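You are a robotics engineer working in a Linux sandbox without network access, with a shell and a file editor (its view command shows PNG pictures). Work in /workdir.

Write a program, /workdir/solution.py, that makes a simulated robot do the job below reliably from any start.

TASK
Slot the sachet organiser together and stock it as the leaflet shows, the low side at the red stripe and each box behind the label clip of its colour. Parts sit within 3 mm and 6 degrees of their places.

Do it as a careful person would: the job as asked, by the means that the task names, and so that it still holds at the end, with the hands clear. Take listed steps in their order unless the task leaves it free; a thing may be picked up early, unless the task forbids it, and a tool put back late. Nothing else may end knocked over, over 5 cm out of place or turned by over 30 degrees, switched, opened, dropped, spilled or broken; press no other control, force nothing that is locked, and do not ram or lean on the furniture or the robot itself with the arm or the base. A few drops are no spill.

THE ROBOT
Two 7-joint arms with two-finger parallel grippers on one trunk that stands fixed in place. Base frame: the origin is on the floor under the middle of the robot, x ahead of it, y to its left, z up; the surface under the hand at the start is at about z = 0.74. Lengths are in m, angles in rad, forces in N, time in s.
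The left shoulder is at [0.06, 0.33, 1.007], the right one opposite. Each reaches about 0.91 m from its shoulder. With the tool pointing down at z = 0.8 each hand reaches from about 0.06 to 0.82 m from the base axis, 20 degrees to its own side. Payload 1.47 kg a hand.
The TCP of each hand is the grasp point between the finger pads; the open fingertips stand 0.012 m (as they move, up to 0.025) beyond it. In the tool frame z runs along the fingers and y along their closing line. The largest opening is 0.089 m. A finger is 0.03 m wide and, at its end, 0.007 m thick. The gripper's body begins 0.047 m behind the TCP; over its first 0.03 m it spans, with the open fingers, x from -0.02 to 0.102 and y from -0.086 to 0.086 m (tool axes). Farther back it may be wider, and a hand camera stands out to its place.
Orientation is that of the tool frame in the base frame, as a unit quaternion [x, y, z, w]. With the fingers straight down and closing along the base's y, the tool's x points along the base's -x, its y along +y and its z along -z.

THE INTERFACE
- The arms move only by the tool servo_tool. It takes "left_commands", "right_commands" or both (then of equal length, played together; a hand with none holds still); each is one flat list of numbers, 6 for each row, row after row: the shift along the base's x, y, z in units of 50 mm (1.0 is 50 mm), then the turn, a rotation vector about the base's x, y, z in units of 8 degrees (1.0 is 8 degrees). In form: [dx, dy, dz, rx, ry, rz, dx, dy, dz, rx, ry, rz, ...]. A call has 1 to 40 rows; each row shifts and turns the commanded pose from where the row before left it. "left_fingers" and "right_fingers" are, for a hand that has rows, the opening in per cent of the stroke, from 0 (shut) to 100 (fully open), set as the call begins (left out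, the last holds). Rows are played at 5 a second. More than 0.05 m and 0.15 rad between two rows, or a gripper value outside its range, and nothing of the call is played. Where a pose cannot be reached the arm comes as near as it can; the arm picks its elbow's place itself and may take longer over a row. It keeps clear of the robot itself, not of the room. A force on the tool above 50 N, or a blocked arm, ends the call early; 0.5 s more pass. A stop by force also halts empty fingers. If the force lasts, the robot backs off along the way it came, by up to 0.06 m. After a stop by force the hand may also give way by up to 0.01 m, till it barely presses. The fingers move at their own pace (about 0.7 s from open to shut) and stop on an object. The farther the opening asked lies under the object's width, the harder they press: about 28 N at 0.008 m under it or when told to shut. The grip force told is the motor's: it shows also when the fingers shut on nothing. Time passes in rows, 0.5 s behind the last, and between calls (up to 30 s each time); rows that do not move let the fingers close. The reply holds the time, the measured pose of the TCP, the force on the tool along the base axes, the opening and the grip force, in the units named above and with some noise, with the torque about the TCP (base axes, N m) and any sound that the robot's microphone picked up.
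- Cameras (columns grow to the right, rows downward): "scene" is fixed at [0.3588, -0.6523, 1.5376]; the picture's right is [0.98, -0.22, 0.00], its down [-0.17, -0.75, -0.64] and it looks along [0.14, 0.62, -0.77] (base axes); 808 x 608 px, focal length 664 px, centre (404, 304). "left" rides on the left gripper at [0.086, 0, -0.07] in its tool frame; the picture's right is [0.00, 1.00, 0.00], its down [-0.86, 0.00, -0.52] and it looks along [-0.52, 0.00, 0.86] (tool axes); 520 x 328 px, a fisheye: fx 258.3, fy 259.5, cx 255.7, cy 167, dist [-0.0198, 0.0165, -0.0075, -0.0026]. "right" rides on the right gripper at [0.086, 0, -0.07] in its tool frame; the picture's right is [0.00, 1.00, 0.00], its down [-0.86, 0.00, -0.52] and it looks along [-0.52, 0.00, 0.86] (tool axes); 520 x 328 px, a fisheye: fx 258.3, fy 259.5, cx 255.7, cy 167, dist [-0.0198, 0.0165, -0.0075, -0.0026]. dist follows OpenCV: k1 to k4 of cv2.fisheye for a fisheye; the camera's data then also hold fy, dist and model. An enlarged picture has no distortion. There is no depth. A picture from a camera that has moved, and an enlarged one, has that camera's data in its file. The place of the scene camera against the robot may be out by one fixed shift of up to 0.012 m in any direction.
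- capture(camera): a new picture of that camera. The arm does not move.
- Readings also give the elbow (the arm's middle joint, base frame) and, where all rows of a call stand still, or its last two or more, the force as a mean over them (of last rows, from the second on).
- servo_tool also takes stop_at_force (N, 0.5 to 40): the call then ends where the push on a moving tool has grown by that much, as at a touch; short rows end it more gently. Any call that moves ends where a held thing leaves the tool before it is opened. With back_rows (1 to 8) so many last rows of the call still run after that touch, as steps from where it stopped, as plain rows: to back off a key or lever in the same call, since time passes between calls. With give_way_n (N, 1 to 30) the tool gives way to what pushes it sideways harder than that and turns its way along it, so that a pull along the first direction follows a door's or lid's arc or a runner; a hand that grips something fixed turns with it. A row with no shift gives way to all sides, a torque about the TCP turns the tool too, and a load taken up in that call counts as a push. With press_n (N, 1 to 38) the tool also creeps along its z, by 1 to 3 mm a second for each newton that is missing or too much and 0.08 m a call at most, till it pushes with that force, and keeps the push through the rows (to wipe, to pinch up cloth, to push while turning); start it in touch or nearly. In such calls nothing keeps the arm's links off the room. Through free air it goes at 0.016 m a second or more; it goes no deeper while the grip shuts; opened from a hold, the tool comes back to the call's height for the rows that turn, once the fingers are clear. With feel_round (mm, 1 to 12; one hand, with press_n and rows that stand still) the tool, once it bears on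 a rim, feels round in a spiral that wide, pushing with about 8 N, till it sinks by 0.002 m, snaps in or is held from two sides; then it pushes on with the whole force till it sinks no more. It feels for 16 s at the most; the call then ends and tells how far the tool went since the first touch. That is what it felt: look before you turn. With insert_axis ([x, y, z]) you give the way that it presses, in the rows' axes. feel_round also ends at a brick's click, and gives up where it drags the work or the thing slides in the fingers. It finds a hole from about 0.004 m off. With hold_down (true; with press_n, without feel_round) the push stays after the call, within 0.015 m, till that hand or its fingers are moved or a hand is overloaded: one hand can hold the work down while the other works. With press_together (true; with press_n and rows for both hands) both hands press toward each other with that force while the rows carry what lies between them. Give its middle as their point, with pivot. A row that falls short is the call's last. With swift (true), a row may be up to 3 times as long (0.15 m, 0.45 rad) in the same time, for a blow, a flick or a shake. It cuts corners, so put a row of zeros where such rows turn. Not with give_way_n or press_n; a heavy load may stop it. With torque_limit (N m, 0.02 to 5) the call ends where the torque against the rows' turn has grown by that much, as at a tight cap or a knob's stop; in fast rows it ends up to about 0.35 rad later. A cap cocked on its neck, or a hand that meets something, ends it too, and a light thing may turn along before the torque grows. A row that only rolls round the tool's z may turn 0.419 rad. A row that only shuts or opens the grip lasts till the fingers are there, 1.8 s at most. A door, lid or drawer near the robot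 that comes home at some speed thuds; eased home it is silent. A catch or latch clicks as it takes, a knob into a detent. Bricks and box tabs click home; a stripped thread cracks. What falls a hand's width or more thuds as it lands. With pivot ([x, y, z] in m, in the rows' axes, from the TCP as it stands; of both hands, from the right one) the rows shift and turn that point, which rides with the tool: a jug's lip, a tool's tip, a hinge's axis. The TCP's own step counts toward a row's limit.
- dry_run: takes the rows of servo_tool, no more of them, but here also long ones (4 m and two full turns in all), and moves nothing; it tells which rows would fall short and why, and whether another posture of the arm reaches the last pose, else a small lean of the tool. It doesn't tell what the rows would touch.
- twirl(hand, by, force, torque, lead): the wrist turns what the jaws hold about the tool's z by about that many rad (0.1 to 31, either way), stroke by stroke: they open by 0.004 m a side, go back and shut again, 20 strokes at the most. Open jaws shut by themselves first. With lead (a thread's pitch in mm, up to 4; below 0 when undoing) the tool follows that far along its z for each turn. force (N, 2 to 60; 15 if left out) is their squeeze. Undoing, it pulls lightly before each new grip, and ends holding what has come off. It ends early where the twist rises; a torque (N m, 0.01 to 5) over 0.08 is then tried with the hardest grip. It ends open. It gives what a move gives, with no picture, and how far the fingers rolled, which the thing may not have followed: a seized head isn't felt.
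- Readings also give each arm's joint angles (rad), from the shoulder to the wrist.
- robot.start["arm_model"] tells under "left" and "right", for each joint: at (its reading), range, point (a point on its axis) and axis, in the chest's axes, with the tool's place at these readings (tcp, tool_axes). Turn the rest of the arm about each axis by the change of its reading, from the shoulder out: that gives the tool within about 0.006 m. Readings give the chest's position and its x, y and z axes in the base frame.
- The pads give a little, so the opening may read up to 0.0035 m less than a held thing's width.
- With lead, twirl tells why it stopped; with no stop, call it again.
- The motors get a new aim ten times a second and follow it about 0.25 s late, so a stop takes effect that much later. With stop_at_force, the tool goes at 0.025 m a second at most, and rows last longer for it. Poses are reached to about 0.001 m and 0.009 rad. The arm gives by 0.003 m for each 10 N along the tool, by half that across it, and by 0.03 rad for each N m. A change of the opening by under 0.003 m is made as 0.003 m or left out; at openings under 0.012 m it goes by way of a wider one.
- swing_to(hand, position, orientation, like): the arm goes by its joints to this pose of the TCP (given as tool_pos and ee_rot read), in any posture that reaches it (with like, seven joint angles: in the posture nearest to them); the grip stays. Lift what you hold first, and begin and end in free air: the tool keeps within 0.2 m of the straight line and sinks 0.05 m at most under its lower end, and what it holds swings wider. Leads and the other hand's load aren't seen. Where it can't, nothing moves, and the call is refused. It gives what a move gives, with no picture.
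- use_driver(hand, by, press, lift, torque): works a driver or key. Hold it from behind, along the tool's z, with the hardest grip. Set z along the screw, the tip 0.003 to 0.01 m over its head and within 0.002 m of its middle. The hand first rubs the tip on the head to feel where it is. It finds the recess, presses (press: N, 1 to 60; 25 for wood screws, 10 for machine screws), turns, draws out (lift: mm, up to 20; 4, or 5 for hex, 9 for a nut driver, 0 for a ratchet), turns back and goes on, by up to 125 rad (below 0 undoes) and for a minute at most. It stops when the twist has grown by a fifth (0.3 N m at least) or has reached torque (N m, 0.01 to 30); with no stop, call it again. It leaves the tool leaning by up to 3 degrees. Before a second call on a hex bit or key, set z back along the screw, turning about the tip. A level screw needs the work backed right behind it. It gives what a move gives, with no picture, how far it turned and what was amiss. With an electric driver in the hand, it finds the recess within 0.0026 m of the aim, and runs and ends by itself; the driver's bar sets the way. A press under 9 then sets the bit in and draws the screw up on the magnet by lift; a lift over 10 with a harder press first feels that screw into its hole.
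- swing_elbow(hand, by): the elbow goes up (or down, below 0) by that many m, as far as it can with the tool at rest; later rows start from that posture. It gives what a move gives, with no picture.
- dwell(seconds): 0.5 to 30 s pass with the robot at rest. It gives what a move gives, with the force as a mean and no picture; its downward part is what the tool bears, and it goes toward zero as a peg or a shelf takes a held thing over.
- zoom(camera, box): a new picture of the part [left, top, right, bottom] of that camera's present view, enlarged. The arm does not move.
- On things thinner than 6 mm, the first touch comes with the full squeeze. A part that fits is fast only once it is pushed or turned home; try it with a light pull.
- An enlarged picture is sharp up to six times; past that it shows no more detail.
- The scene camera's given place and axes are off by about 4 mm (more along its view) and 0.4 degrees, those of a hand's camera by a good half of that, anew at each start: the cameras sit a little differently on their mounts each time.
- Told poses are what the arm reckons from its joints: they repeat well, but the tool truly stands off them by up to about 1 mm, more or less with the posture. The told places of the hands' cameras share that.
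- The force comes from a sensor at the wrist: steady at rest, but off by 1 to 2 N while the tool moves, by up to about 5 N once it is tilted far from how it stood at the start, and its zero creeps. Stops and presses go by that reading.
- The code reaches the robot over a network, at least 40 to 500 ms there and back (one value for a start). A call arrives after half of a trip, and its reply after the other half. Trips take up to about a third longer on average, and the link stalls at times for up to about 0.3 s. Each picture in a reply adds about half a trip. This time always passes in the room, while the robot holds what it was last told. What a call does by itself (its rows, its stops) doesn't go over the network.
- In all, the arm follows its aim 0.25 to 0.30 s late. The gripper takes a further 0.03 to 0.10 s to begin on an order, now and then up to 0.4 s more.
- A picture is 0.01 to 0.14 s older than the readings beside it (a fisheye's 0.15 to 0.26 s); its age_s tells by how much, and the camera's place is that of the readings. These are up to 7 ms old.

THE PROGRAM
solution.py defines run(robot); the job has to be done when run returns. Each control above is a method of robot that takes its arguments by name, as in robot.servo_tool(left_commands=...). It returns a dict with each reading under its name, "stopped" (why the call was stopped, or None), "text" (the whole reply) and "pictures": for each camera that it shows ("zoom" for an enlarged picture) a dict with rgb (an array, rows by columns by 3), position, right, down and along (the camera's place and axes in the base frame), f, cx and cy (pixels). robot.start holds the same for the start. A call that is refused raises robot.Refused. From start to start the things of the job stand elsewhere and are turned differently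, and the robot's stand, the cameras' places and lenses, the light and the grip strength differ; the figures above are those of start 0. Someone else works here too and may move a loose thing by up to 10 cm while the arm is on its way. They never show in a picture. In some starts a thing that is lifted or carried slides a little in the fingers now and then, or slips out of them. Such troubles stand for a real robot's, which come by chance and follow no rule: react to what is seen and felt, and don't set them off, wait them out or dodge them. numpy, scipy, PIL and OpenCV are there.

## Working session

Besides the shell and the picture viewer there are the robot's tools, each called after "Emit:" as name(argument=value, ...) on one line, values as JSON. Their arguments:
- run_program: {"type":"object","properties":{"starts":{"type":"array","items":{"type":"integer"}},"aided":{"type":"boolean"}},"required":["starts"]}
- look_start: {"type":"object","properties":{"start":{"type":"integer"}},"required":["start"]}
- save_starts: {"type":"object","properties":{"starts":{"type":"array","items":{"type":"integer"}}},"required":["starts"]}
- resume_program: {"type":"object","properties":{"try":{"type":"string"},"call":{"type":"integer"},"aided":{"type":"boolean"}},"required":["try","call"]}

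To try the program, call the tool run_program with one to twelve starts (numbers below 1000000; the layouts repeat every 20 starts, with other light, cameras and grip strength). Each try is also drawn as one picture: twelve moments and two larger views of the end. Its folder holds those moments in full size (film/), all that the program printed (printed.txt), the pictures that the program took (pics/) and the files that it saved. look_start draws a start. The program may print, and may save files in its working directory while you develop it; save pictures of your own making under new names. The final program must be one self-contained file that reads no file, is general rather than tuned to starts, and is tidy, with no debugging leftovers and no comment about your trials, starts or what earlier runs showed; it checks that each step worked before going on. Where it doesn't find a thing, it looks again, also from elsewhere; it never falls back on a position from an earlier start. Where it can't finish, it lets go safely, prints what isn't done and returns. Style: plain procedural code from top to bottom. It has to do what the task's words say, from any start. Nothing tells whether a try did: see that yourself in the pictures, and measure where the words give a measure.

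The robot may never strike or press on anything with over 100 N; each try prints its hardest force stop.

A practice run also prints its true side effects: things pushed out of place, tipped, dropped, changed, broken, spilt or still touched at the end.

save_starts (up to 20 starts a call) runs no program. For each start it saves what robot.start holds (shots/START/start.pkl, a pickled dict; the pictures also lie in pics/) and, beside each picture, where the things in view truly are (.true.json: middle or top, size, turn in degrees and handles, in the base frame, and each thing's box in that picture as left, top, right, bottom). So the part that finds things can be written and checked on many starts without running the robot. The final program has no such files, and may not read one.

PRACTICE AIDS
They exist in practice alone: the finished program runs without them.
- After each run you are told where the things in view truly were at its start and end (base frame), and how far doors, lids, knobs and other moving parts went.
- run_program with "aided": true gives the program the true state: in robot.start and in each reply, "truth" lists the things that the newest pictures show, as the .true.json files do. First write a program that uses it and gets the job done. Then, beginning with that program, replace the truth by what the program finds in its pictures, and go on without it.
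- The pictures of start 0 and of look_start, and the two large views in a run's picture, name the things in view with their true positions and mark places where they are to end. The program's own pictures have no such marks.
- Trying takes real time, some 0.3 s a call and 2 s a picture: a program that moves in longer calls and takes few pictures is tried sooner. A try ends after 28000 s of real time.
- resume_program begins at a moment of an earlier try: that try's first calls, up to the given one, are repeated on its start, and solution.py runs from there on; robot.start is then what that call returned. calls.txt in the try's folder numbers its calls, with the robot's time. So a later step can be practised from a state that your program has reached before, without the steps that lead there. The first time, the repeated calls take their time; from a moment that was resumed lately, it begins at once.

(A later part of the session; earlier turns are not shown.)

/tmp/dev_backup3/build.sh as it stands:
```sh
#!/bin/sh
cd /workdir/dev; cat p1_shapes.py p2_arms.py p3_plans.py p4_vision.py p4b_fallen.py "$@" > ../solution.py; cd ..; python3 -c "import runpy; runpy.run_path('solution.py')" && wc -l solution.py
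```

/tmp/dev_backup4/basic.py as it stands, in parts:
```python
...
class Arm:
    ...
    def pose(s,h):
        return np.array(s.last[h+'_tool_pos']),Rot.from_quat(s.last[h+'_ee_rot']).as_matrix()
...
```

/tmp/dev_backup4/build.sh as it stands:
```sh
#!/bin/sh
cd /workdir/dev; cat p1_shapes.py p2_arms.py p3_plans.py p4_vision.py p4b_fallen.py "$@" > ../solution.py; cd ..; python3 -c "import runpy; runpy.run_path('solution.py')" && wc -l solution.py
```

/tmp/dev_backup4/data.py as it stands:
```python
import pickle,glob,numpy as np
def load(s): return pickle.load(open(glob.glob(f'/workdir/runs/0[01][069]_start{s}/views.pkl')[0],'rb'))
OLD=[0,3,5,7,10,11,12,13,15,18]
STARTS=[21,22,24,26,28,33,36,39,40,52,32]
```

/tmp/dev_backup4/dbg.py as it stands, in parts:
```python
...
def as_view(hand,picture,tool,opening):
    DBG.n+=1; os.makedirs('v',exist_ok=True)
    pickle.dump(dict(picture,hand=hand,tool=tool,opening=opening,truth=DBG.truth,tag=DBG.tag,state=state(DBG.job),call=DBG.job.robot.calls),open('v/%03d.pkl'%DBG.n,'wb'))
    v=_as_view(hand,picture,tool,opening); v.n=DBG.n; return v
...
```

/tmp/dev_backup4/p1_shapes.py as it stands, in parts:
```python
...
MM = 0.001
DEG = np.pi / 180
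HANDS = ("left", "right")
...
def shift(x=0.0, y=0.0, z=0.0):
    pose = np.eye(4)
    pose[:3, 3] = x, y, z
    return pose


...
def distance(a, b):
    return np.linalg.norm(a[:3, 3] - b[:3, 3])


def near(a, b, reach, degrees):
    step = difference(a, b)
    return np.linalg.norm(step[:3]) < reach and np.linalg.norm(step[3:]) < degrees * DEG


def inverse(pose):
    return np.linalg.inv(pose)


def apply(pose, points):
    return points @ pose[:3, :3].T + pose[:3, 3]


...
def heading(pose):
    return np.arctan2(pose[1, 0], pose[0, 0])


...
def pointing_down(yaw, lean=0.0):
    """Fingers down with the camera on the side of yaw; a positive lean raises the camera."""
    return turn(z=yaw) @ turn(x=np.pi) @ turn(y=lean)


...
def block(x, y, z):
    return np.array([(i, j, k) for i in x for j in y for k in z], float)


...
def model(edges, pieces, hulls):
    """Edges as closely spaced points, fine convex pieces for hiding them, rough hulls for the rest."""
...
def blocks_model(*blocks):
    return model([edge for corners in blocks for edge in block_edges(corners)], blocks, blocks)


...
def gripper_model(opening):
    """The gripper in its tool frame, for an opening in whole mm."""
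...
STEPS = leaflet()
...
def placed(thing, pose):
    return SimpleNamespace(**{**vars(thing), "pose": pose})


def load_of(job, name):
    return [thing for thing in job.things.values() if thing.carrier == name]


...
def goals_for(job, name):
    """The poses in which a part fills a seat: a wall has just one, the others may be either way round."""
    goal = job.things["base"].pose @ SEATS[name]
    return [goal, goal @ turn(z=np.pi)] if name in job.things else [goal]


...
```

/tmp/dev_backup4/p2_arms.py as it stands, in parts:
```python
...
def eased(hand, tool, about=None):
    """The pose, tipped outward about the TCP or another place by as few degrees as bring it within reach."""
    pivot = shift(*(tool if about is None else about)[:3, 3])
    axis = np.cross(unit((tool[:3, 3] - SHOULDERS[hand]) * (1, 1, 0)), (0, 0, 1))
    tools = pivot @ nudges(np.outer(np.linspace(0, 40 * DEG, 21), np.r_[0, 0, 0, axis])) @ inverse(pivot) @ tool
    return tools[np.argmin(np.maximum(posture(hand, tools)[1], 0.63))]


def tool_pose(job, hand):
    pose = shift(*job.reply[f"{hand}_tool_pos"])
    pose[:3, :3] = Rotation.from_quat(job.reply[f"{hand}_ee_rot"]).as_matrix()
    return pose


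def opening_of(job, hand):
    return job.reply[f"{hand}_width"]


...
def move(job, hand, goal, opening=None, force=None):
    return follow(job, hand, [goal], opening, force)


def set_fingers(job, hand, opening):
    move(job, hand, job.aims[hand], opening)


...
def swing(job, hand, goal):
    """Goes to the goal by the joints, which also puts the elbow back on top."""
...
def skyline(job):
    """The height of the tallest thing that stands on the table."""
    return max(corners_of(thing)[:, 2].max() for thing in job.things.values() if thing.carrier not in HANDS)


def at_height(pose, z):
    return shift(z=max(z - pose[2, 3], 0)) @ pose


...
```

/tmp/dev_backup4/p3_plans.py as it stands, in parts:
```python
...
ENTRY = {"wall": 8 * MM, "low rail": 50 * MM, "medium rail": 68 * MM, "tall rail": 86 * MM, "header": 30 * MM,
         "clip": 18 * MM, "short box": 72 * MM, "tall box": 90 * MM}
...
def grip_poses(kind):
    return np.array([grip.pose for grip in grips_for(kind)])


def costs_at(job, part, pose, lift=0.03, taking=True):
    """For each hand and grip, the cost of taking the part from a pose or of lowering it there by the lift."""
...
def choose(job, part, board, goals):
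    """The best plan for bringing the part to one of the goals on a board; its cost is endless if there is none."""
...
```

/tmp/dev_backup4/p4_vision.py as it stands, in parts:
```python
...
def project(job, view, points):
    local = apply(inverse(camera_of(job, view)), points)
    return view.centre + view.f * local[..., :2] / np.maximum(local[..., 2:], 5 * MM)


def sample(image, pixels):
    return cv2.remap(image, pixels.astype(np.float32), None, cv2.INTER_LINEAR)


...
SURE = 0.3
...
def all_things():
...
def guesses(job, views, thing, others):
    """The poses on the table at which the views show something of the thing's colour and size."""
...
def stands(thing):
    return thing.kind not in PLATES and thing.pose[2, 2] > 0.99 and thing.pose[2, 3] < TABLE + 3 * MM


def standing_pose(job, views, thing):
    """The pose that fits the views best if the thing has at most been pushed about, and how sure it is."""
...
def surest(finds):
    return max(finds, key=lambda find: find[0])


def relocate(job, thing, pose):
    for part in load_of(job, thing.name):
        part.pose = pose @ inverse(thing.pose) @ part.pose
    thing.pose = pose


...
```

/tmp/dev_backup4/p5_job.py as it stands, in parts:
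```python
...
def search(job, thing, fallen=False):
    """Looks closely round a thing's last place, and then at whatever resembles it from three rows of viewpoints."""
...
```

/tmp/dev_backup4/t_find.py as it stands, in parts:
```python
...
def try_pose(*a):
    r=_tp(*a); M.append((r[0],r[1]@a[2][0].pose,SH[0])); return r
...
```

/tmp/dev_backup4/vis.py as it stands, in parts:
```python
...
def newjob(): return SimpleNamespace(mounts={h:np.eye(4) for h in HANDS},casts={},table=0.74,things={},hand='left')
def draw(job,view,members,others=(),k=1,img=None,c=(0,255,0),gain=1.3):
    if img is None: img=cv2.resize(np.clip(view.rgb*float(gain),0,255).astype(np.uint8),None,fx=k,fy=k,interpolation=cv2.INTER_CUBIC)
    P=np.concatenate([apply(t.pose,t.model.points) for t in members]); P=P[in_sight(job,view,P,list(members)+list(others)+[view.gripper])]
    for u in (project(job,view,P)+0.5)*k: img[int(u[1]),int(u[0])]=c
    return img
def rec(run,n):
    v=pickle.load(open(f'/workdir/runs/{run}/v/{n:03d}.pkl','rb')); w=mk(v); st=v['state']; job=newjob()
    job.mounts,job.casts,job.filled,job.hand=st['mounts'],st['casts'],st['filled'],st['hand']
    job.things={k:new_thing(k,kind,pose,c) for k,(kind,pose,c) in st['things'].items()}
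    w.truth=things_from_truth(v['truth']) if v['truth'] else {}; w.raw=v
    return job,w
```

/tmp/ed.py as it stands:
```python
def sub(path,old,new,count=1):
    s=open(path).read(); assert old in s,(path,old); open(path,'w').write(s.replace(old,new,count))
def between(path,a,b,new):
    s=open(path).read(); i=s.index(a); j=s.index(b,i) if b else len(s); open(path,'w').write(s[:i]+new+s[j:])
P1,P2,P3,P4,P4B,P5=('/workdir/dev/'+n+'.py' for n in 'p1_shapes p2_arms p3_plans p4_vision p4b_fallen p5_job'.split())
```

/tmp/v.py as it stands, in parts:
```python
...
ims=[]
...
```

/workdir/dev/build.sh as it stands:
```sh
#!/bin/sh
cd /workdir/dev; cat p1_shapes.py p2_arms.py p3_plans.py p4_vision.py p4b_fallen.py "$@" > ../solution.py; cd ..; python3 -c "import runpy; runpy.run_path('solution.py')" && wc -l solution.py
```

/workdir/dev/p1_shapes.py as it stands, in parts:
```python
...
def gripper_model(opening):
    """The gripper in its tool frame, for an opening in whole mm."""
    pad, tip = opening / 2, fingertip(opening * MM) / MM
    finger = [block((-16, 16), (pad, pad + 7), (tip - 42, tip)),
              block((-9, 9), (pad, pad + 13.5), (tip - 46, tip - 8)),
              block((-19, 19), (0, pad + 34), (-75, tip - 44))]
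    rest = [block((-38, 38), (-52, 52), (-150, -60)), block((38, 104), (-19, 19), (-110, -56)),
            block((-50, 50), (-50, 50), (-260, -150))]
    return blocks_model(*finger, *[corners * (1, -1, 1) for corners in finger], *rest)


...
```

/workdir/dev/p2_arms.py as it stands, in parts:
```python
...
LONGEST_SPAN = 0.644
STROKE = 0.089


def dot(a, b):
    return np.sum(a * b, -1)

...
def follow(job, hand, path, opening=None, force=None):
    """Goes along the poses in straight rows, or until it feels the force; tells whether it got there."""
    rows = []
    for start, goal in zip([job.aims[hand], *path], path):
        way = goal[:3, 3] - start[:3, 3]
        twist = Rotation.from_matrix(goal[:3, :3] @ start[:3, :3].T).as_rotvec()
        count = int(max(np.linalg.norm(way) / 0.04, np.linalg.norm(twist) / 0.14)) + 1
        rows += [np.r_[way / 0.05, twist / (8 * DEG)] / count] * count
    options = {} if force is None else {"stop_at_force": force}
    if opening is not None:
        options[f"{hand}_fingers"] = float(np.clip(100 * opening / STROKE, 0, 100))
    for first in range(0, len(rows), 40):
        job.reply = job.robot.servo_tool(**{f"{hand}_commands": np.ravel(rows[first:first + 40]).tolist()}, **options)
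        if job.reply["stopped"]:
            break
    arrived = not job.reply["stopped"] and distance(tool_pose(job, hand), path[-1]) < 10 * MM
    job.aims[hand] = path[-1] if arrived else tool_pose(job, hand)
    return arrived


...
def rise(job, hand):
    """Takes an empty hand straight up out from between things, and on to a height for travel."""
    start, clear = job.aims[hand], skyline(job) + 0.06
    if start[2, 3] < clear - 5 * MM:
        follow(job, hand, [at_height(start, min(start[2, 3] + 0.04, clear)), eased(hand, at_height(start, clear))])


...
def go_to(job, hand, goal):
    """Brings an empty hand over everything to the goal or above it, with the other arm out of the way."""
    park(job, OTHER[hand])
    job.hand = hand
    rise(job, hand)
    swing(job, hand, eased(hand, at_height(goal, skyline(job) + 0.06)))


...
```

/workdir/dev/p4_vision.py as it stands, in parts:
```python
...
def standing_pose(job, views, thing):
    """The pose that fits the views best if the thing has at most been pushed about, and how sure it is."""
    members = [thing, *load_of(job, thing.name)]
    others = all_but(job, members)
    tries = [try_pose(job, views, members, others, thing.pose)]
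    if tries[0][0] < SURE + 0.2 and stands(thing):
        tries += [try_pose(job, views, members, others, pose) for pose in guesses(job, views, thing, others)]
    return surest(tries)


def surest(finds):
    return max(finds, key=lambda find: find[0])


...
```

```bash
cd /workdir; cp -r dev /tmp/dev_backup4; cat /tmp/ed.py dev/vis.py; cat dev/t_insp.py; grep -n "blue clip" -A3 runs/021_start127/log.txt | cut -c1-170 | sed -n 1,60p; grep -h MOVED runs/02[01]*/log.txt | cut -c1-170
```

```text
def sub(path,old,new,count=1):
    s=open(path).read(); assert old in s,(path,old); open(path,'w').write(s.replace(old,new,count))
def between(path,a,b,new):
    s=open(path).read(); i=s.index(a); j=s.index(b,i) if b else len(s); open(path,'w').write(s[:i]+new+s[j:])
P1,P2,P3,P4,P4B,P5=('/workdir/dev/'+n+'.py' for n in 'p1_shapes p2_arms p3_plans p4_vision p4b_fallen p5_job'.split())
import sys,time,pickle; sys.path.insert(0,'/workdir/dev')
from data import *; from tile import tile
def PARTS(*n): return ''.join(open(f'/workdir/dev/{p}.py').read() for p in n)
exec(PARTS('p1_shapes','p2_arms','p3_plans','p4_vision','p4b_fallen','truth'))
def mk(v): 
    w=as_view(v['hand'],v,v['tool'],v['opening']); w.tag=v['tag']; w.rgb=v['rgb']; return w
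def newjob(): return SimpleNamespace(mounts={h:np.eye(4) for h in HANDS},casts={},table=0.74,things={},hand='left')
def draw(job,view,members,others=(),k=1,img=None,c=(0,255,0),gain=1.3):
    if img is None: img=cv2.resize(np.clip(view.rgb*float(gain),0,255).astype(np.uint8),None,fx=k,fy=k,interpolation=cv2.INTER_CUBIC)
    P=np.concatenate([apply(t.pose,t.model.points) for t in members]); P=P[in_sight(job,view,P,list(members)+list(others)+[view.gripper])]
    for u in (project(job,view,P)+0.5)*k: img[int(u[1]),int(u[0])]=c
    return img
def rec(run,n):
    v=pickle.load(open(f'/workdir/runs/{run}/v/{n:03d}.pkl','rb')); w=mk(v); st=v['state']; job=newjob()
    job.mounts,job.casts,job.filled,job.hand=st['mounts'],st['casts'],st['filled'],st['hand']
    job.things={k:new_thing(k,kind,pose,c) for k,(kind,pose,c) in st['things'].items()}
    w.truth=things_from_truth(v['truth']) if v['truth'] else {}; w.raw=v
    return job,w
exec(open('/workdir/dev/vis.py').read())
for run,last in (('017_start72',(89,101)),('017_start79',(87,101))):
  for n in last:
    job,v=rec(run,n); V=[rec(run,k)[1] for k in (n-2,n-1,n)]; locate(job,V,job.things['base'])
    for t in load_of(job,'base'):
        if 'box' in t.kind:
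            out=[]; t0=time.time()
            for p in (t.pose,t.pose@shift(0.004,-0.005),t.pose@shift(z=0.01),t.pose@shift(z=-0.03)):
                ch,s=fit_seams(job,V,placed(t,p),all_but(job,[t])); d=difference(t.pose,ch@p); out.append('%.2f (%.1f %.1f|%.1f)'%(s,d[0]/MM,d[1]/MM,d[5]/DEG))
            T=v.truth; tr=''
            if t.name in T: d=difference(t.pose,T[t.name].pose); tr='true %.1f %.1f'%(d[0]/MM,d[1]/MM)
            print(run[-2:],n,t.name,out[0],tr,'|',out[1],out[2][:4],out[3][:4],'%.1fs'%((time.time()-t0)/4))
15:  54  locate = blue clip v8 True 0.00/0.76 err 
16-  54  locate = green clip v8 True 0.00/0.76 err (0.2 -1.3 0.0|0.9)
17-  54  locate = yellow clip v8 True 0.00/0.54 err 
18-  54  locate = pink clip v8 True 0.00/0.56 err (0.4 -0.3 0.0|-0.2)
--
139: 458 pick blue clip left cost 1.1 grip [ 0.  0. 29.] lean 0 call 182 directly
140: 461  locate = blue clip v54 True 0.87 err 
141- 463  STOP call 186 servo_tool force [328.  17. 802.] [-0. -1.  0.]
142: 470  search blue clip call 187
143- 485   locate = base v57 True 0.57 err (-0.3 -0.5 0.0|0.5)
144: 485   fallen_pose = blue clip v55-57 0.91 mid [328.  17. 751.] tilt 0
145: 497   fallen_pose = blue clip v55-60 0.81 mid [328.  17. 751.] tilt 0
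146: 497  search = blue clip on None mid [328.  17. 751.] tilt 0
147- 497 pick = False  w 88.7
148: 497 pick blue clip left cost 1.3 grip [ 0.  0. 29.] lean 0 call 201 directly
149: 506  locate = blue clip v61 True 0.75 err 
150- 508  STOP call 205 servo_tool force [328.  16. 800.] [-1. -0.  0.]
151: 515  search blue clip call 206
152- 526   locate = base v64 True 0.56 err (-0.4 -0.3 0.0|0.5)
153: 526   fallen_pose = blue clip v62-64 0.90 mid [328.  17. 751.] tilt 1
154: 540   fallen_pose = blue clip v62-67 0.79 mid [328.  17. 751.] tilt 0
155: 540  search = blue clip on None mid [328.  17. 751.] tilt 0
156- 540 pick = False  w 88.4
157: 540 pick blue clip left cost 6.2 grip [ 0.  0. 29.] lean 0 call 220 directly
158: 547  locate = blue clip v68 True 0.85 err 
159- 549  STOP call 224 servo_tool force [328.  16. 799.] [-1. -0.  0.]
160: 556  search blue clip call 225
161- 570   locate = base v71 True 0.57 err (-0.3 -0.3 0.0|0.5)
162: 570   fallen_pose = blue clip v69-71 0.91 mid [328.  17. 751.] tilt 0
163: 584   fallen_pose = blue clip v69-74 0.80 mid [328.  17. 751.] tilt 0
164: 584  search = blue clip on None mid [328.  17. 751.] tilt 0
165- 584 pick = False  w 88.7
166: 584 pick blue clip left cost 6.3 grip [ 4.  0. 33.] lean -10 call 239 directly
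167: 593  locate = blue clip v75 True 0.82 err 
168- 595  STOP call 243 servo_tool force [323.   9. 800.] [-1.  0.  0.]
169: 602  search blue clip call 244
170- 613   locate = base v78 True 0.56 err (-0.4 -0.3 0.0|0.5)
171: 613   fallen_pose = blue clip v76-78 0.89 mid [328.  17. 751.] tilt 0
172: 626   fallen_pose = blue clip v76-81 0.79 mid [328.  17. 751.] tilt 0
173: 626  search = blue clip on None mid [328.  17. 751.] tilt 0
174- 626 pick = False  w 88.4
175: 626 pick blue clip left cost 10.8 grip [-4.  0. 34.] lean 30 call 258 directly
176: 636  locate = blue clip v82 True 0.83 err 
177- 646 pick = True  w 11.9
178- 646 put 
179- 651  locate = base v83 True 0.64 err (-0.2 -0.3 0.0|0.5)
--
221: 768  measure = blue clip v96 True 0.91 (0.0 -0.1 -0.2|-0.2) true 
222- 768  measure = green clip v96 True 0.87 (-0.0 -0.0 -0.4|0.5) true (0.0 1.2 0.0|0.0)
223- 768  measure = yellow clip v96 True 0.86 (-0.9 -0.0 -0.2|-0.3) true 
224- 768  measure = pink clip v96 True 0.79 (0.2 0.4 -0.6|-0.0) true (0.0 0.8 0.0|0.0)
 875  MOVED call 375 servo_tool green box [343. 316. 740.] -> [362. 389. 740.] dyaw -5 tilt 0 hand [312. 280. 947.]
 397  MOVED call 159 servo_tool pink box [366. 119. 740.] -> [417. 168. 740.] dyaw 1 tilt 0 hand [410.  50. 912.]
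 450  MOVED call 181 servo_tool green box [445. 294. 740.] -> [464. 202. 740.] dyaw -1 tilt 0 hand [520. 290. 912.]
 566  MOVED call 234 servo_tool green box [465. 206. 740.] -> [472. 214. 740.] dyaw -2 tilt 0 hand [450. 159. 912.]
 612  MOVED call 254 servo_tool green box [472. 214. 740.] -> [475. 219. 740.] dyaw -2 tilt 0 hand [455. 158. 912.]
 716  MOVED call 295 swing_to wall 1 [709. 133. 746.] -> [704. 131. 746.] dyaw 2 tilt 0 hand [751.  68. 912.]
 716  MOVED call 295 swing_to wall 2 [671.  -4. 746.] -> [667. -16. 752.] dyaw 2 tilt 13 hand [751.  68. 912.]
 716  MOVED call 295 swing_to wall 3 [652. -72. 746.] -> [650. -86. 748.] dyaw 2 tilt 14 hand [751.  68. 912.]
 716  MOVED call 295 swing_to wall 4 [690.  65. 746.] -> [686.  60. 746.] dyaw 2 tilt 3 hand [751.  68. 912.]
 716  MOVED call 295 swing_to low rail [735.  16. 754.] -> [731.   5. 754.] dyaw 2 tilt 11 hand [751.  68. 912.]
 716  MOVED call 295 swing_to medium rail [681.  31. 754.] -> [675.  16. 754.] dyaw 2 tilt 12 hand [751.  68. 912.]
 716  MOVED call 295 swing_to tall rail [626.  46. 754.] -> [619.  26. 756.] dyaw 2 tilt 15 hand [751.  68. 912.]
 716  MOVED call 295 swing_to pink clip [755.  85. 786.] -> [748.  69. 820.] dyaw 1 tilt 11 hand [751.  68. 912.]
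 570  MOVED call 212 servo_tool red clip [363. -53. 740.] -> [ 367. -120.  740.] dyaw 1 tilt 0 hand [363. -53. 912.]
```

```bash
cd /workdir; cat /tmp/v.py; cat > /tmp/w.py <<'EOF'
exec(open('/workdir/dev/vis.py').read())
run=sys.argv[1]; ims=[]
for n in map(int,sys.argv[2].split(',')):
    job,v=rec(run,n); T=list(job.things.values())
    im=draw(job,v,T,k=1); ims.append(cv2.resize(im,None,fx=0.8,fy=0.8,interpolation=cv2.INTER_AREA))
print({t.name:(t.pose[:2,3]*1000).round() for t in T if not t.carrier})
rows=[np.hstack(ims[i:i+2]) for i in range(0,len(ims),2)]
cv2.imwrite('/workdir/pics/t.png',np.vstack(rows)[...,::-1])
EOF
python3 /tmp/w.py 021_start127 54,55,56,57
```

```text
import sys,pickle,glob; sys.path.insert(0,'/workdir/dev')
from tile import tile; import numpy as np
ims=[]
for a in sys.argv[3:]:
    run,ns=a.split(':'); fs=sorted(glob.glob(f'/workdir/runs/{run}/v/*.pkl'))
    for n in ns.split(','):
        n=int(n); ims.append(pickle.load(open(fs[n-1 if n>0 else n],'rb'))['rgb'])
tile(ims,int(sys.argv[1]),'/workdir/pics/t.png',float(sys.argv[2]))
{'base': array([489., -85.]), 'rail rack': array([549., 164.]), 'wall rack': array([ 571., -352.]), 'blue box': array([399., 322.]), 'green box': array([298., 137.]), 'yellow box': array([ 399., -376.]), 'pink box': array([365., 120.]), 'red box': array([ 301., -349.]), 'brown box': array([ 462., -545.]), 'blue clip': array([328.,  17.]), 'green clip': array([317., -64.]), 'yellow clip': array([ 306., -120.]), 'brown clip': array([ 351., -262.])}
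```

View /workdir/pics/t.png

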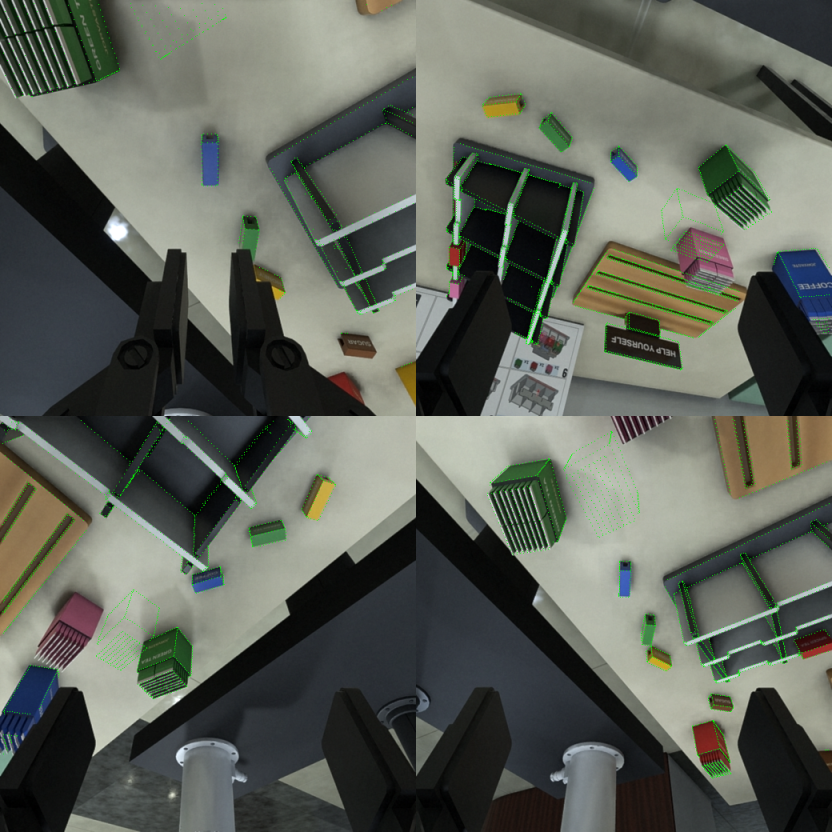

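```bash
cd /workdir; cat > /tmp/w2.py <<'EOF'
exec(open('/workdir/dev/vis.py').read())
for n,p in ((54,(328,17,802)),(61,(328,16,800)),(68,(328,16,799)),(75,(323,9,800))):
    job,v=rec('021_start127',n); tool=v.gripper.pose.copy(); tool[:3,3]=np.array(p)/1000
    out=[]
    for t in job.things.values():
        if t.name=='pink box': continue
        q=apply(inverse(tool)@t.pose,t.model.points)/MM
        q=q[(q[:,2]<-10)&(np.abs(q[:,0])<110)]
        if len(q): 
            for sel in (np.abs(q[:,0])<22,np.abs(q[:,0])<110):
                if sel.any(): i=np.argmin(np.abs(q[sel,1])+0.3*q[sel,2]); out.append((t.name,q[sel][i].round().tolist()))
    print(n,'yaw %.0f'%(heading(tool)/DEG),sorted(out,key=lambda o:abs(o[1][1]))[:6])
EOF
python3 /tmp/w2.py
cat > dev/x7.py <<'EOF'


def run(robot):
    import pickle
    job = SimpleNamespace(robot=robot, reply=robot.start, things=all_things(), hand="left", aims={}, casts={}, mounts={})
    job.aims = {hand: tool_pose(job, hand) for hand in HANDS}
    swing(job, 'left', shift(0.25, 0.62, 1.08) @ pointing_down(1))
    c = robot.start['pictures']['scene']; R = np.array([c['right'], c['down'], c['along']]).T; p = np.array(c['position'])
    at = p + R[:, 2] * 0.62
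    for k, axes in enumerate(([-R[:, 2], -R[:, 0], R[:, 1]], [R[:, 0], -R[:, 2], R[:, 1]])):
        tool = shift(*at); x, y, z = axes; tool[:3, :3] = np.array([np.cross(y, z), y, z]).T
        swing(job, 'right', tool @ shift(z=0.05))
        for o in ((89, 56, 28, 12) if k == 0 else (28,)):
            set_fingers(job, 'right', o * MM); set_fingers(job, 'right', o * MM)
            pic = robot.zoom(camera='scene', box=[404 - 140, 304 - 130, 404 + 140, 304 + 100])['pictures']['zoom']
            pickle.dump((pic, tool_pose(job, 'right'), opening_of(job, 'right')), open('g%d_%d.pkl' % (k, o), 'wb'))
EOF
sh dev/build.sh x7.py
```

```text
54 yaw 58 [('tall rail', [-15.0, 58.0, -35.0]), ('tall rail', [-15.0, 58.0, -35.0]), ('wall 1', [0.0, 62.0, -39.0]), ('wall 1', [0.0, 62.0, -39.0]), ('green box', [65.0, -68.0, -13.0]), ('medium rail', [-63.0, 89.0, -17.0])]
61 yaw -121 [('tall rail', [15.0, -57.0, -37.0]), ('tall rail', [15.0, -57.0, -37.0]), ('wall 1', [1.0, -61.0, -41.0]), ('wall 1', [1.0, -61.0, -41.0]), ('green box', [-67.0, 68.0, -14.0]), ('medium rail', [64.0, -87.0, -19.0])]
68 yaw 59 [('tall rail', [-15.0, 58.0, -38.0]), ('tall rail', [-15.0, 58.0, -38.0]), ('wall 1', [-0.0, 61.0, -42.0]), ('wall 1', [-0.0, 61.0, -42.0]), ('green box', [67.0, -68.0, -15.0]), ('medium rail', [-64.0, 88.0, -20.0])]
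75 yaw -121 [('tall rail', [1.0, -58.0, -37.0]), ('tall rail', [1.0, -58.0, -37.0]), ('wall 1', [-15.0, -62.0, -39.0]), ('wall 1', [-15.0, -62.0, -39.0]), ('medium rail', [51.0, -88.0, -28.0]), ('low rail', [102.0, -118.0, -19.0])]
1295 solution.py
```

Emit:
run_program(starts=[0])

```text
start 0: the program ran to its end; ended at 25 s after 18 calls; force stops 0; side effects: none; picture: runs/023_start0/film.png
truly, at the start (base frame, m): organiser base middle [0.66, 0.043, 0.747], turned 154.0 degrees; sloping wall middle [0.679, -0.14, 0.797], turned -111.0 degrees; sloping wall middle [0.665, -0.178, 0.797], turned -111.0 degrees; sloping wall middle [0.65, -0.215, 0.797], turned -111.0 degrees; sloping wall middle [0.636, -0.253, 0.797], turned -111.0 degrees; low rail middle [0.627, 0.323, 0.769], turned -80.0 degrees; medium rail middle [0.667, 0.33, 0.778], turned -80.0 degrees; tall rail middle [0.706, 0.338, 0.787], turned -80.0 degrees; green label clip middle [0.466, 0.095, 0.751], turned -103.0 degrees; green tea box middle [0.43, 0.283, 0.777], turned -77.0 degrees; red label clip middle [0.533, -0.153, 0.751], turned -109.0 degrees; spiced tea box middle [0.517, -0.317, 0.777], turned -8.0 degrees; pink label clip middle [0.438, 0.176, 0.751], turned -101.0 degrees; sweetener box middle [0.498, 0.433, 0.777], turned -109.0 degrees; brown label clip middle [0.446, -0.067, 0.751], turned -56.0 degrees; sugar box middle [0.556, -0.421, 0.796], turned 163.0 degrees
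truly, at the end (base frame, m): organiser base middle [0.66, 0.043, 0.747], turned 154.0 degrees; sloping wall middle [0.679, -0.14, 0.797], turned -111.0 degrees; sloping wall middle [0.665, -0.178, 0.797], turned -111.0 degrees; sloping wall middle [0.65, -0.215, 0.797], turned -111.0 degrees; sloping wall middle [0.636, -0.253, 0.797], turned -111.0 degrees; low rail middle [0.627, 0.323, 0.769], turned -80.0 degrees; medium rail middle [0.667, 0.33, 0.778], turned -80.0 degrees; tall rail middle [0.706, 0.338, 0.787], turned -80.0 degrees; green label clip middle [0.466, 0.095, 0.751], turned -103.0 degrees; green tea box middle [0.43, 0.283, 0.777], turned -77.0 degrees; red label clip middle [0.533, -0.153, 0.751], turned -109.0 degrees; spiced tea box middle [0.517, -0.317, 0.777], turned -8.0 degrees; pink label clip middle [0.438, 0.176, 0.751], turned -101.0 degrees; sweetener box middle [0.498, 0.433, 0.777], turned -109.0 degrees; brown label clip middle [0.446, -0.067, 0.751], turned -56.0 degrees; sugar box middle [0.556, -0.421, 0.796], turned 163.0 degrees
```

```bash
cd /workdir; cat > /tmp/w3.py <<'EOF'
exec(open('/workdir/dev/vis.py').read())
ims=[]
for nm in ('g0_89','g0_56','g0_28','g0_12','g1_28'):
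    pic,tool,o=pickle.load(open('/workdir/runs/023_start0/%s.pkl'%nm,'rb'))
    job=newjob(); job.mounts['s']=np.eye(4); v=as_view('s',pic,tool,o)
    # rectify onto the tool's plane: 2 px per mm
    a,z=np.meshgrid(np.arange(-110,110,0.5),np.arange(-130,40,0.5))
    pts=np.stack([0*a,a,z] if nm[1]=='0' else [a,0*a,z],-1)*MM
    im=np.clip(sample(pic['rgb'].astype(np.float32),project(job,v,apply(tool,pts)))/255,0,1)**0.5*255
    im=im.astype(np.uint8).copy()
    for c in gripper_model(round(o/MM)).corners.reshape(-1,8,3)/MM:
        u=c[:,1] if nm[1]=='0' else c[:,0]
        cv2.rectangle(im,(int((u.min()+110)*2),int((c[:,2].min()+130)*2)),(int((u.max()+110)*2),int((c[:,2].max()+130)*2)),(0,255,0),1)
    for k in range(-100,101,20): cv2.line(im,((k+110)*2,330),((k+110)*2,340),(255,0,0),1)
    cv2.putText(im,'%s %.0f'%(nm,o/MM),(5,20),0,0.6,(255,0,0),1); ims.append(im)
ims.append(ims[-1]*0)
cv2.imwrite('/workdir/pics/t.png',np.vstack([np.hstack(ims[i:i+2]) for i in (0,2,4)])[...,::-1])
EOF
python3 /tmp/w3.py
```

```text
(no output)
```

View /workdir/pics/t.png

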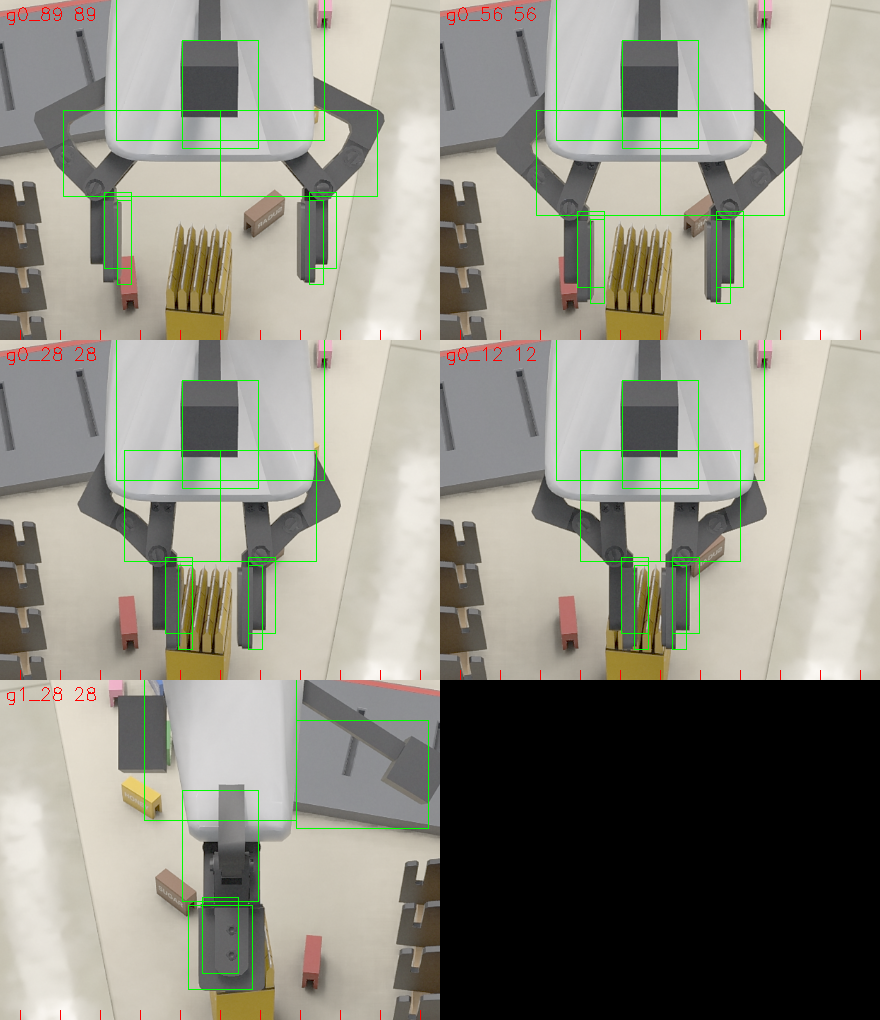

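```bash
cd /workdir; cat > /tmp/e1.py <<'EOF'
exec(open('/tmp/ed.py').read())
between(P1,'    finger = [block((-16, 16), (pad, pad + 7)','    return blocks_model(*finger','''    linkage = [(0, -90), (0, tip - 44), (53 + 0.39 * opening, tip - 64 - 0.18 * opening), (pad + 20, tip - 44)]
    finger = [block((-16, 16), (pad, pad + 7), (tip - 42, tip)),
              block((-9, 9), (pad, pad + 13.5), (tip - 46, tip - 8)),
              np.array([(x, y, z) for x in (-17, 17) for y, z in linkage])]
    rest = [block((-30, 30), (-52, 52), (-150, -49)), block((30, 104), (-17, 17), (-125, -62)),
            block((-58, -30), (-22, 22), (-125, -82)), block((-50, 50), (-50, 50), (-260, -150))]
''')
sub(P2,'''STROKE = 0.089
''','''STROKE = 0.089

# How far over the tallest thing the TCP stays in a straight move, and in a swing, which may sag on its way.
MOVE_ROOM, SWING_ROOM = 0.06, 0.105
''')
between(P2,'    """Goes along the poses in straight rows','        way = goal[:3, 3]','''    """Goes along the poses in straight rows, or until it feels the force; tells whether it got there.

    A move that feels its way starts from the measured pose, which takes out the arm's standing error.
    """
    rows = []
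    for start, goal in zip([tool_pose(job, hand) if force else job.aims[hand], *path], path):
''')
sub(P2,'''    """Takes an empty hand straight up out from between things, and on to a height for travel."""
    start, clear = job.aims[hand], skyline(job) + 0.06''','''    """Takes an empty hand straight up out from between things, and on to a height for a swing."""
    start, clear = job.aims[hand], skyline(job) + SWING_ROOM''')
sub(P2,'''    swing(job, hand, eased(hand, at_height(goal, skyline(job) + 0.06)))
''','''    high, low = (eased(hand, at_height(goal, skyline(job) + room)) for room in (SWING_ROOM, MOVE_ROOM))
    if swing(job, hand, high) and distance(high, low) > 0.01:
        move(job, hand, low)
''')
between(P4,'    tries = [try_pose(job, views, members, others, thing.pose)]','def surest','''    best = try_pose(job, views, members, others, thing.pose)
    if best[0] < SURE + 0.2 and stands(thing):
        tries = [try_pose(job, views, members, others, pose) for pose in guesses(job, views, thing, others)]
        best = surest([best, *(find for find in tries if find[0] > 1.25 * best[0])])
    return best


''')
EOF
python3 /tmp/e1.py; sed -i 's/for c in gripper_model(round(o\/MM)).corners.reshape(-1,8,3)\/MM:/for c in gripper_model(round(o\/MM)).corners.reshape(-1,8,3)\/MM+(6,-5.5,0):/; s/cv2.rectangle(im,.*/cv2.polylines(im,[cv2.convexHull(np.int32(np.c_[(u+110)*2,(c[:,2]+130)*2]))],True,(0,255,0),1)/' /tmp/w3.py; python3 /tmp/w3.py; cat dev/t_plan.py
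```

```text
import json,glob,time,pickle,os,sys
exec(''.join(open(f'/workdir/dev/{p}.py').read() for p in ('p1_shapes','p2_arms','p3_plans','p4_vision','truth')))
def layout(st):
    for s in (st+40,st+20,st):
        if os.path.exists(f'/tmp/lay{s}.pkl'):
            try:
                L=pickle.load(open(f'/tmp/lay{s}.pkl','rb'))[0]
                T={n:new_thing(n,k,p,c) for n,(k,p,c) in L.items()}
                if len(T)==23 and all(abs(t.pose[0,3])<2 for t in T.values()): return T,'found'
            except Exception as e: pass
    for f in glob.glob(f'shots/{st}/pics/*scene.true.json'):
        d=json.load(open(f)); d=d if isinstance(d,list) else d.get('things',d)
    T=things_from_truth(d); add_racks(T)
    for n,k,p in (('blue clip','clip',(0.33,0.1)),('yellow clip','clip',(0.33,-0.1)),('blue box','tall box',(0.4,0.55)),('yellow box','tall box',(0.35,-0.3))):
        T[n]=SimpleNamespace(name=n,kind=k,pose=shift(*p,0.74)@turn(z=st))
    return {n:new_thing(n,t.kind,t.pose) for n,t in T.items()},'truth'
if __name__=='__main__':
  for st in [int(x) for x in sys.argv[1:]] or range(20):
    T,how=layout(st)
    job=SimpleNamespace(things=T,hand='right',filled={}); out=[]; t0=time.time(); B=T['base'].pose
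    for step in STEPS:
        todo=list(step)
        while todo:
            plans={}
            for name in todo:
                part=T[name.replace('slot','wall')]; g=B@SEATS[name]
                plans[name]=choose(job,part,'base',[g] if part.kind=='wall' else [g,g@turn(z=np.pi)])
            name=max(plans,key=lambda n:plans[n].cost); b=plans[name]; todo.remove(name); b.part.pose=B@SEATS[name]
            if b.cost==np.inf: out.append(name+':NONE')
            else:
                job.hand=b.hand
                if b.cost>7: out.append('%s:%.0f%s'%(name,b.cost,'' if b.way=='directly' else '/'+b.way))
    print(st,how,'(%.3f %.3f %.0f)'%(B[0,3],B[1,3],heading(B)/DEG),'%.1fs'%(time.time()-t0),' '.join(out),flush=True)
```

View /workdir/pics/t.png

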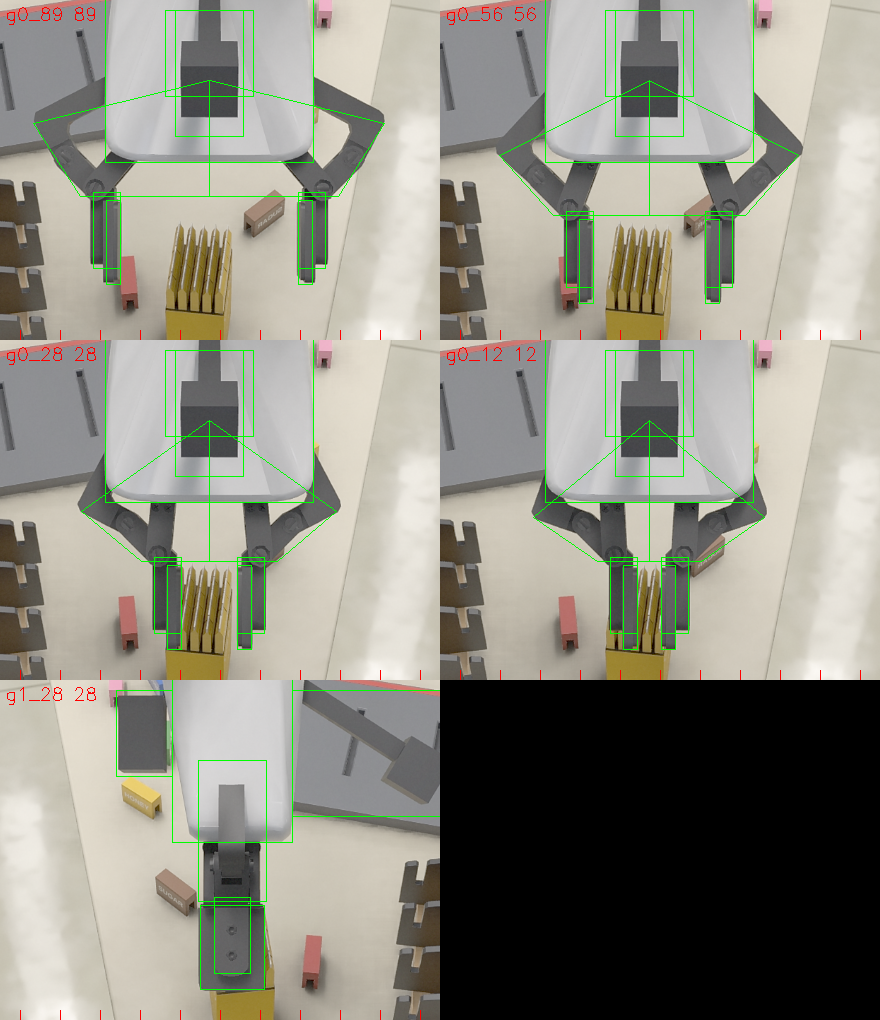

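```bash
cd /workdir; cat > dev/t_nb.py <<'EOF'
exec(open('/workdir/dev/vis.py').read())
import re
tot=0;cnt=0;errs=[]
for run in sys.argv[1:]:
    L=open(f'/workdir/runs/{run}/log.txt').read().split('\n')
    for a,b in zip(L,L[1:]):
        m=re.search(r'pick (\w+ ?\w*) (left|right) cost',a); k=re.search(r'locate = .* v(\d+)',b)
        if not(m and k): continue
        job,v=rec(run,int(k[1])); part=job.things[m[1]]; t0=time.time()
        for o in load_of(job,None):
            if o is part or o.name==part.carrier or distance(o.pose,part.pose)>0.24: continue
            old=o.pose; merit,pose=standing_pose(job,[v],o); found=merit>(SURE-0.1 if near(old,pose,5*MM,5) else SURE)
            tr=v.truth.get(o.name); e0=e1=-1
            if tr: e0=distance(tr.pose,old)/MM; e1=distance(tr.pose,pose)/MM
            if found: relocate(job,o,pose)
            if found and tr and e0<8: errs.append((e0,e1))
            if (found and not near(old,pose,5*MM,5)) or e0>8: print(run,k[1],'pick',part.name,'|',o.name,'merit %.2f'%merit,found,'jump %.0f'%(distance(old,pose)/MM),'err %.0f -> %.0f'%(e0,e1),'d %.0f'%(distance(pose,part.pose)/MM),flush=True)
        tot+=time.time()-t0; cnt+=1
print('time per pick %.1f'%(tot/cnt),'n',cnt,len(errs),np.mean(errs,0),np.max(errs,0))
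EOF
(python3 dev/t_plan.py > /tmp/plan.txt 2>&1 &) ; timeout 560 python3 dev/t_nb.py 021_start123 021_start127 021_start132 021_start134 020_start122 020_start125; cat /tmp/plan.txt
```

```text
021_start123 36 pick medium rail | pink box merit 0.69 True jump 1 err 1 -> 2 d 186
021_start123 71 pick pink clip | pink box merit 0.49 True jump 10 err 1 -> 9 d 196
021_start127 24 pick wall 4 | yellow box merit 0.77 True jump 10 err -1 -> -1 d 191
021_start127 36 pick medium rail | pink box merit 0.51 True jump 8 err 1 -> 7 d 167
021_start127 48 pick pink clip | green box merit 0.63 True jump 6 err 2 -> 5 d 116
021_start127 54 pick blue clip | pink box merit 0.00 False jump 15 err 70 -> 78 d 111
021_start127 61 pick blue clip | pink box merit 0.71 True jump 71 err 70 -> 1 d 176
021_start127 68 pick blue clip | pink box merit 0.00 False jump 12 err 70 -> 80 d 105
021_start127 75 pick blue clip | pink box merit 0.71 True jump 71 err 70 -> 0 d 175
021_start127 82 pick blue clip | pink box merit 0.53 True jump 72 err 70 -> 3 d 178
021_start127 88 pick green clip | pink box merit 0.00 False jump 14 err 70 -> 66 d 189
021_start127 103 pick blue box | pink box merit 0.56 True jump 70 err 70 -> 1 d 155
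021_start127 115 pick brown box | pink box merit 0.16 False jump 568 err 70 -> 580 d 400
021_start127 122 pick green box | pink box merit 0.83 True jump 70 err 70 -> 1 d 122
021_start132 17 pick wall 1 | yellow clip merit 0.69 True jump 165 err -1 -> -1 d 209
021_start132 21 pick wall 4 | yellow box merit 0.77 True jump 5 err -1 -> -1 d 209
021_start132 21 pick wall 4 | brown box merit 0.51 True jump 8 err 1 -> 8 d 210
021_start132 53 pick pink clip | green box merit 0.71 True jump 97 err 97 -> 2 d 56
021_start132 60 pick pink clip | green box merit 0.58 True jump 93 err 94 -> 1 d 59
021_start132 67 pick pink clip | green box merit 0.64 True jump 92 err 93 -> 3 d 61
021_start132 74 pick pink clip | green box merit 0.56 True jump 87 err 87 -> 1 d 62
021_start132 81 pick pink clip | green box merit 0.46 True jump 84 err 84 -> 1 d 65
021_start132 81 pick pink clip | brown clip merit 0.69 True jump 4 err 2 -> 3 d 109
021_start132 82 pick pink clip | red box merit 0.77 True jump 11 err 2 -> 12 d 192
021_start132 92 pick red clip | blue clip merit 0.64 True jump 1 err -1 -> -1 d 213
021_start132 92 pick red clip | brown clip merit 0.61 True jump 3 err 2 -> 2 d 169
021_start134 18 pick wall 2 | yellow box merit 0.77 True jump 8 err -1 -> -1 d 166
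021_start134 51 pick yellow clip | yellow box merit 0.61 True jump 5 err -1 -> -1 d 175
021_start134 82 pick brown box | yellow box merit 0.44 True jump 38 err -1 -> -1 d 268
020_start122 24 pick wall 4 | red box merit 0.70 True jump 4 err 0 -> 4 d 173
020_start122 36 pick medium rail | green box merit 0.64 True jump 10 err 0 -> 10 d 180
020_start125 15 pick wall 3 | yellow box merit 0.66 True jump 520 err -1 -> -1 d 351
020_start125 21 pick wall 1 | yellow box merit 0.41 True jump 498 err -1 -> -1 d 283
020_start125 24 pick wall 2 | yellow box merit 0.50 True jump 491 err -1 -> -1 d 297
020_start125 145 pick yellow box | brown box merit 0.68 True jump 10 err 1 -> 10 d 208
020_start125 223 pick yellow box | rail rack merit 0.67 True jump 6 err -1 -> -1 d 231
020_start125 248 pick blue box | yellow box merit 0.58 True jump 14 err -1 -> -1 d 234
time per pick 2.4 n 141 247 [1.15096435 1.4945412 ] [ 3.86441025 11.72969827]
0 truth (0.660 0.043 154) 9.8s green box:10 red box:7
1 found (0.502 -0.022 -176) 13.0s red clip:7
2 found (0.495 -0.099 -97) 13.0s 
3 found (0.524 0.020 -111) 12.2s 
4 found (0.624 -0.032 94) 11.6s 
5 found (0.528 0.061 96) 11.5s 
6 found (0.635 0.030 172) 15.1s red clip:10/by table blue clip:10/by table
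7 found (0.488 -0.086 1) 13.6s 
8 found (0.576 -0.074 -121) 12.4s tall rail:10 header:8
9 truth (0.517 -0.027 -84) 14.2s 
10 found (0.654 0.053 -105) 13.4s brown box:8/by table
11 truth (0.623 0.007 4) 10.1s pink box:9
12 found (0.680 0.029 75) 11.4s slot 4:NONE low rail:12/by hand pink clip:16/by table red box:8 green box:7
13 found (0.384 0.087 -94) 13.1s 
14 truth (0.582 0.051 -177) 12.5s 
15 truth (0.555 -0.109 6) 11.8s 
16 found (0.564 -0.018 57) 10.5s pink clip:7
17 truth (0.559 -0.064 -79) 12.1s 
18 truth (0.473 -0.018 -180) 13.7s yellow clip:8
19 found (0.571 -0.122 -174) 11.5s 
```

```bash
cd /workdir; cat > /tmp/w4.py <<'EOF'
exec(open('/workdir/dev/vis.py').read())
ims=[]
for run,n,name in (('020_start125',15,'yellow box'),('020_start125',21,'yellow box'),('021_start132',17,'yellow clip'),('021_start134',82,'yellow box')):
    job,v=rec(run,n); T=list(job.things.values()); o=job.things[name]
    merit,pose=standing_pose(job,[v],o); print(o.pose[:2,3].round(3),pose[:2,3].round(3),merit)
    im=draw(job,v,T,k=1); im=draw(job,v,[placed(o,pose)],img=im,c=(255,0,255)); ims.append(cv2.resize(im,None,fx=0.8,fy=0.8,interpolation=cv2.INTER_AREA))
rows=[np.hstack(ims[i:i+2]) for i in range(0,len(ims),2)]
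cv2.imwrite('/workdir/pics/t.png',np.vstack(rows)[...,::-1])
EOF
python3 /tmp/w4.py; cat > /tmp/w5.py <<'EOF'
exec(open('/workdir/dev/vis.py').read())
job,v=rec('021_start132',15)
for name in STEPS[0]:
    print(name,[ '%.1f %s'%((p:=choose(job,w,'base',goals_for(job,name))).cost,p.way) for w in load_of(job,'wall rack')])
part=job.things['wall 1']
for name in STEPS[0]:
    puts=costs_at(job,part,goals_for(job,name)[0],ENTRY['wall']+5*MM,False); print(name,[(h,gd[:3,3].round(3)*1000,round(c,1)) for h in (0,1) for gd,c in zip(grip_poses('wall'),puts[h]) if c<np.inf][:6])
EOF
python3 /tmp/w5.py
```

```text
[ 0.331 -0.17 ] [ 0.851 -0.2  ] 0.6632087475666198
[ 0.331 -0.17 ] [ 0.827 -0.219] 0.4123484085461786
[0.476 0.006] [0.478 0.006] 0.18388031853909523
[ 0.425 -0.188] [ 0.398 -0.16 ] 0.4449413634815912
slot 1 ['0.4 directly', '0.4 directly', '0.4 directly', '0.4 directly']
slot 2 ['1.0 directly', '1.0 directly', '1.0 directly', '1.0 directly']
slot 3 ['2.8 directly', '2.8 directly', '2.8 directly', '2.8 directly']
slot 4 ['15.1 by hand', '15.7 by hand', '17.6 by hand', 'inf directly']
slot 1 [(0, array([ 0.,  0., 67.]), np.float64(1.9)), (0, array([ 0.,  0., 67.]), np.float64(1.9)), (0, array([ 4.,  0., 74.]), np.float64(1.6)), (0, array([ 4.,  0., 74.]), np.float64(0.5)), (0, array([ 0.,  0., 75.]), np.float64(2.2)), (0, array([ 0.,  0., 75.]), np.float64(2.2))]
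slot 2 [(0, array([ 0.,  0., 67.]), np.float64(0.9)), (0, array([ 4.,  0., 74.]), np.float64(2.2)), (0, array([ 4.,  0., 74.]), np.float64(0.4)), (0, array([ 0.,  0., 75.]), np.float64(1.2)), (0, array([ 8.,  0., 81.]), np.float64(2.5)), (0, array([ 8.,  0., 81.]), np.float64(1.6))]
slot 3 [(0, array([ 0.,  0., 67.]), np.float64(0.5)), (0, array([ 4.,  0., 74.]), np.float64(0.4)), (0, array([ 0.,  0., 75.]), np.float64(0.8)), (0, array([ 8.,  0., 81.]), np.float64(1.9)), (0, array([ 4.,  0., 82.]), np.float64(1.0)), (0, array([ 0.,  0., 83.]), np.float64(1.4))]
slot 4 [(0, array([ 0.,  0., 67.]), np.float64(0.3)), (0, array([ 4.,  0., 74.]), np.float64(0.4)), (0, array([ 0.,  0., 75.]), np.float64(0.6)), (0, array([ 8.,  0., 81.]), np.float64(2.0)), (0, array([ 4.,  0., 82.]), np.float64(1.0)), (0, array([ 0.,  0., 83.]), np.float64(1.3))]
```

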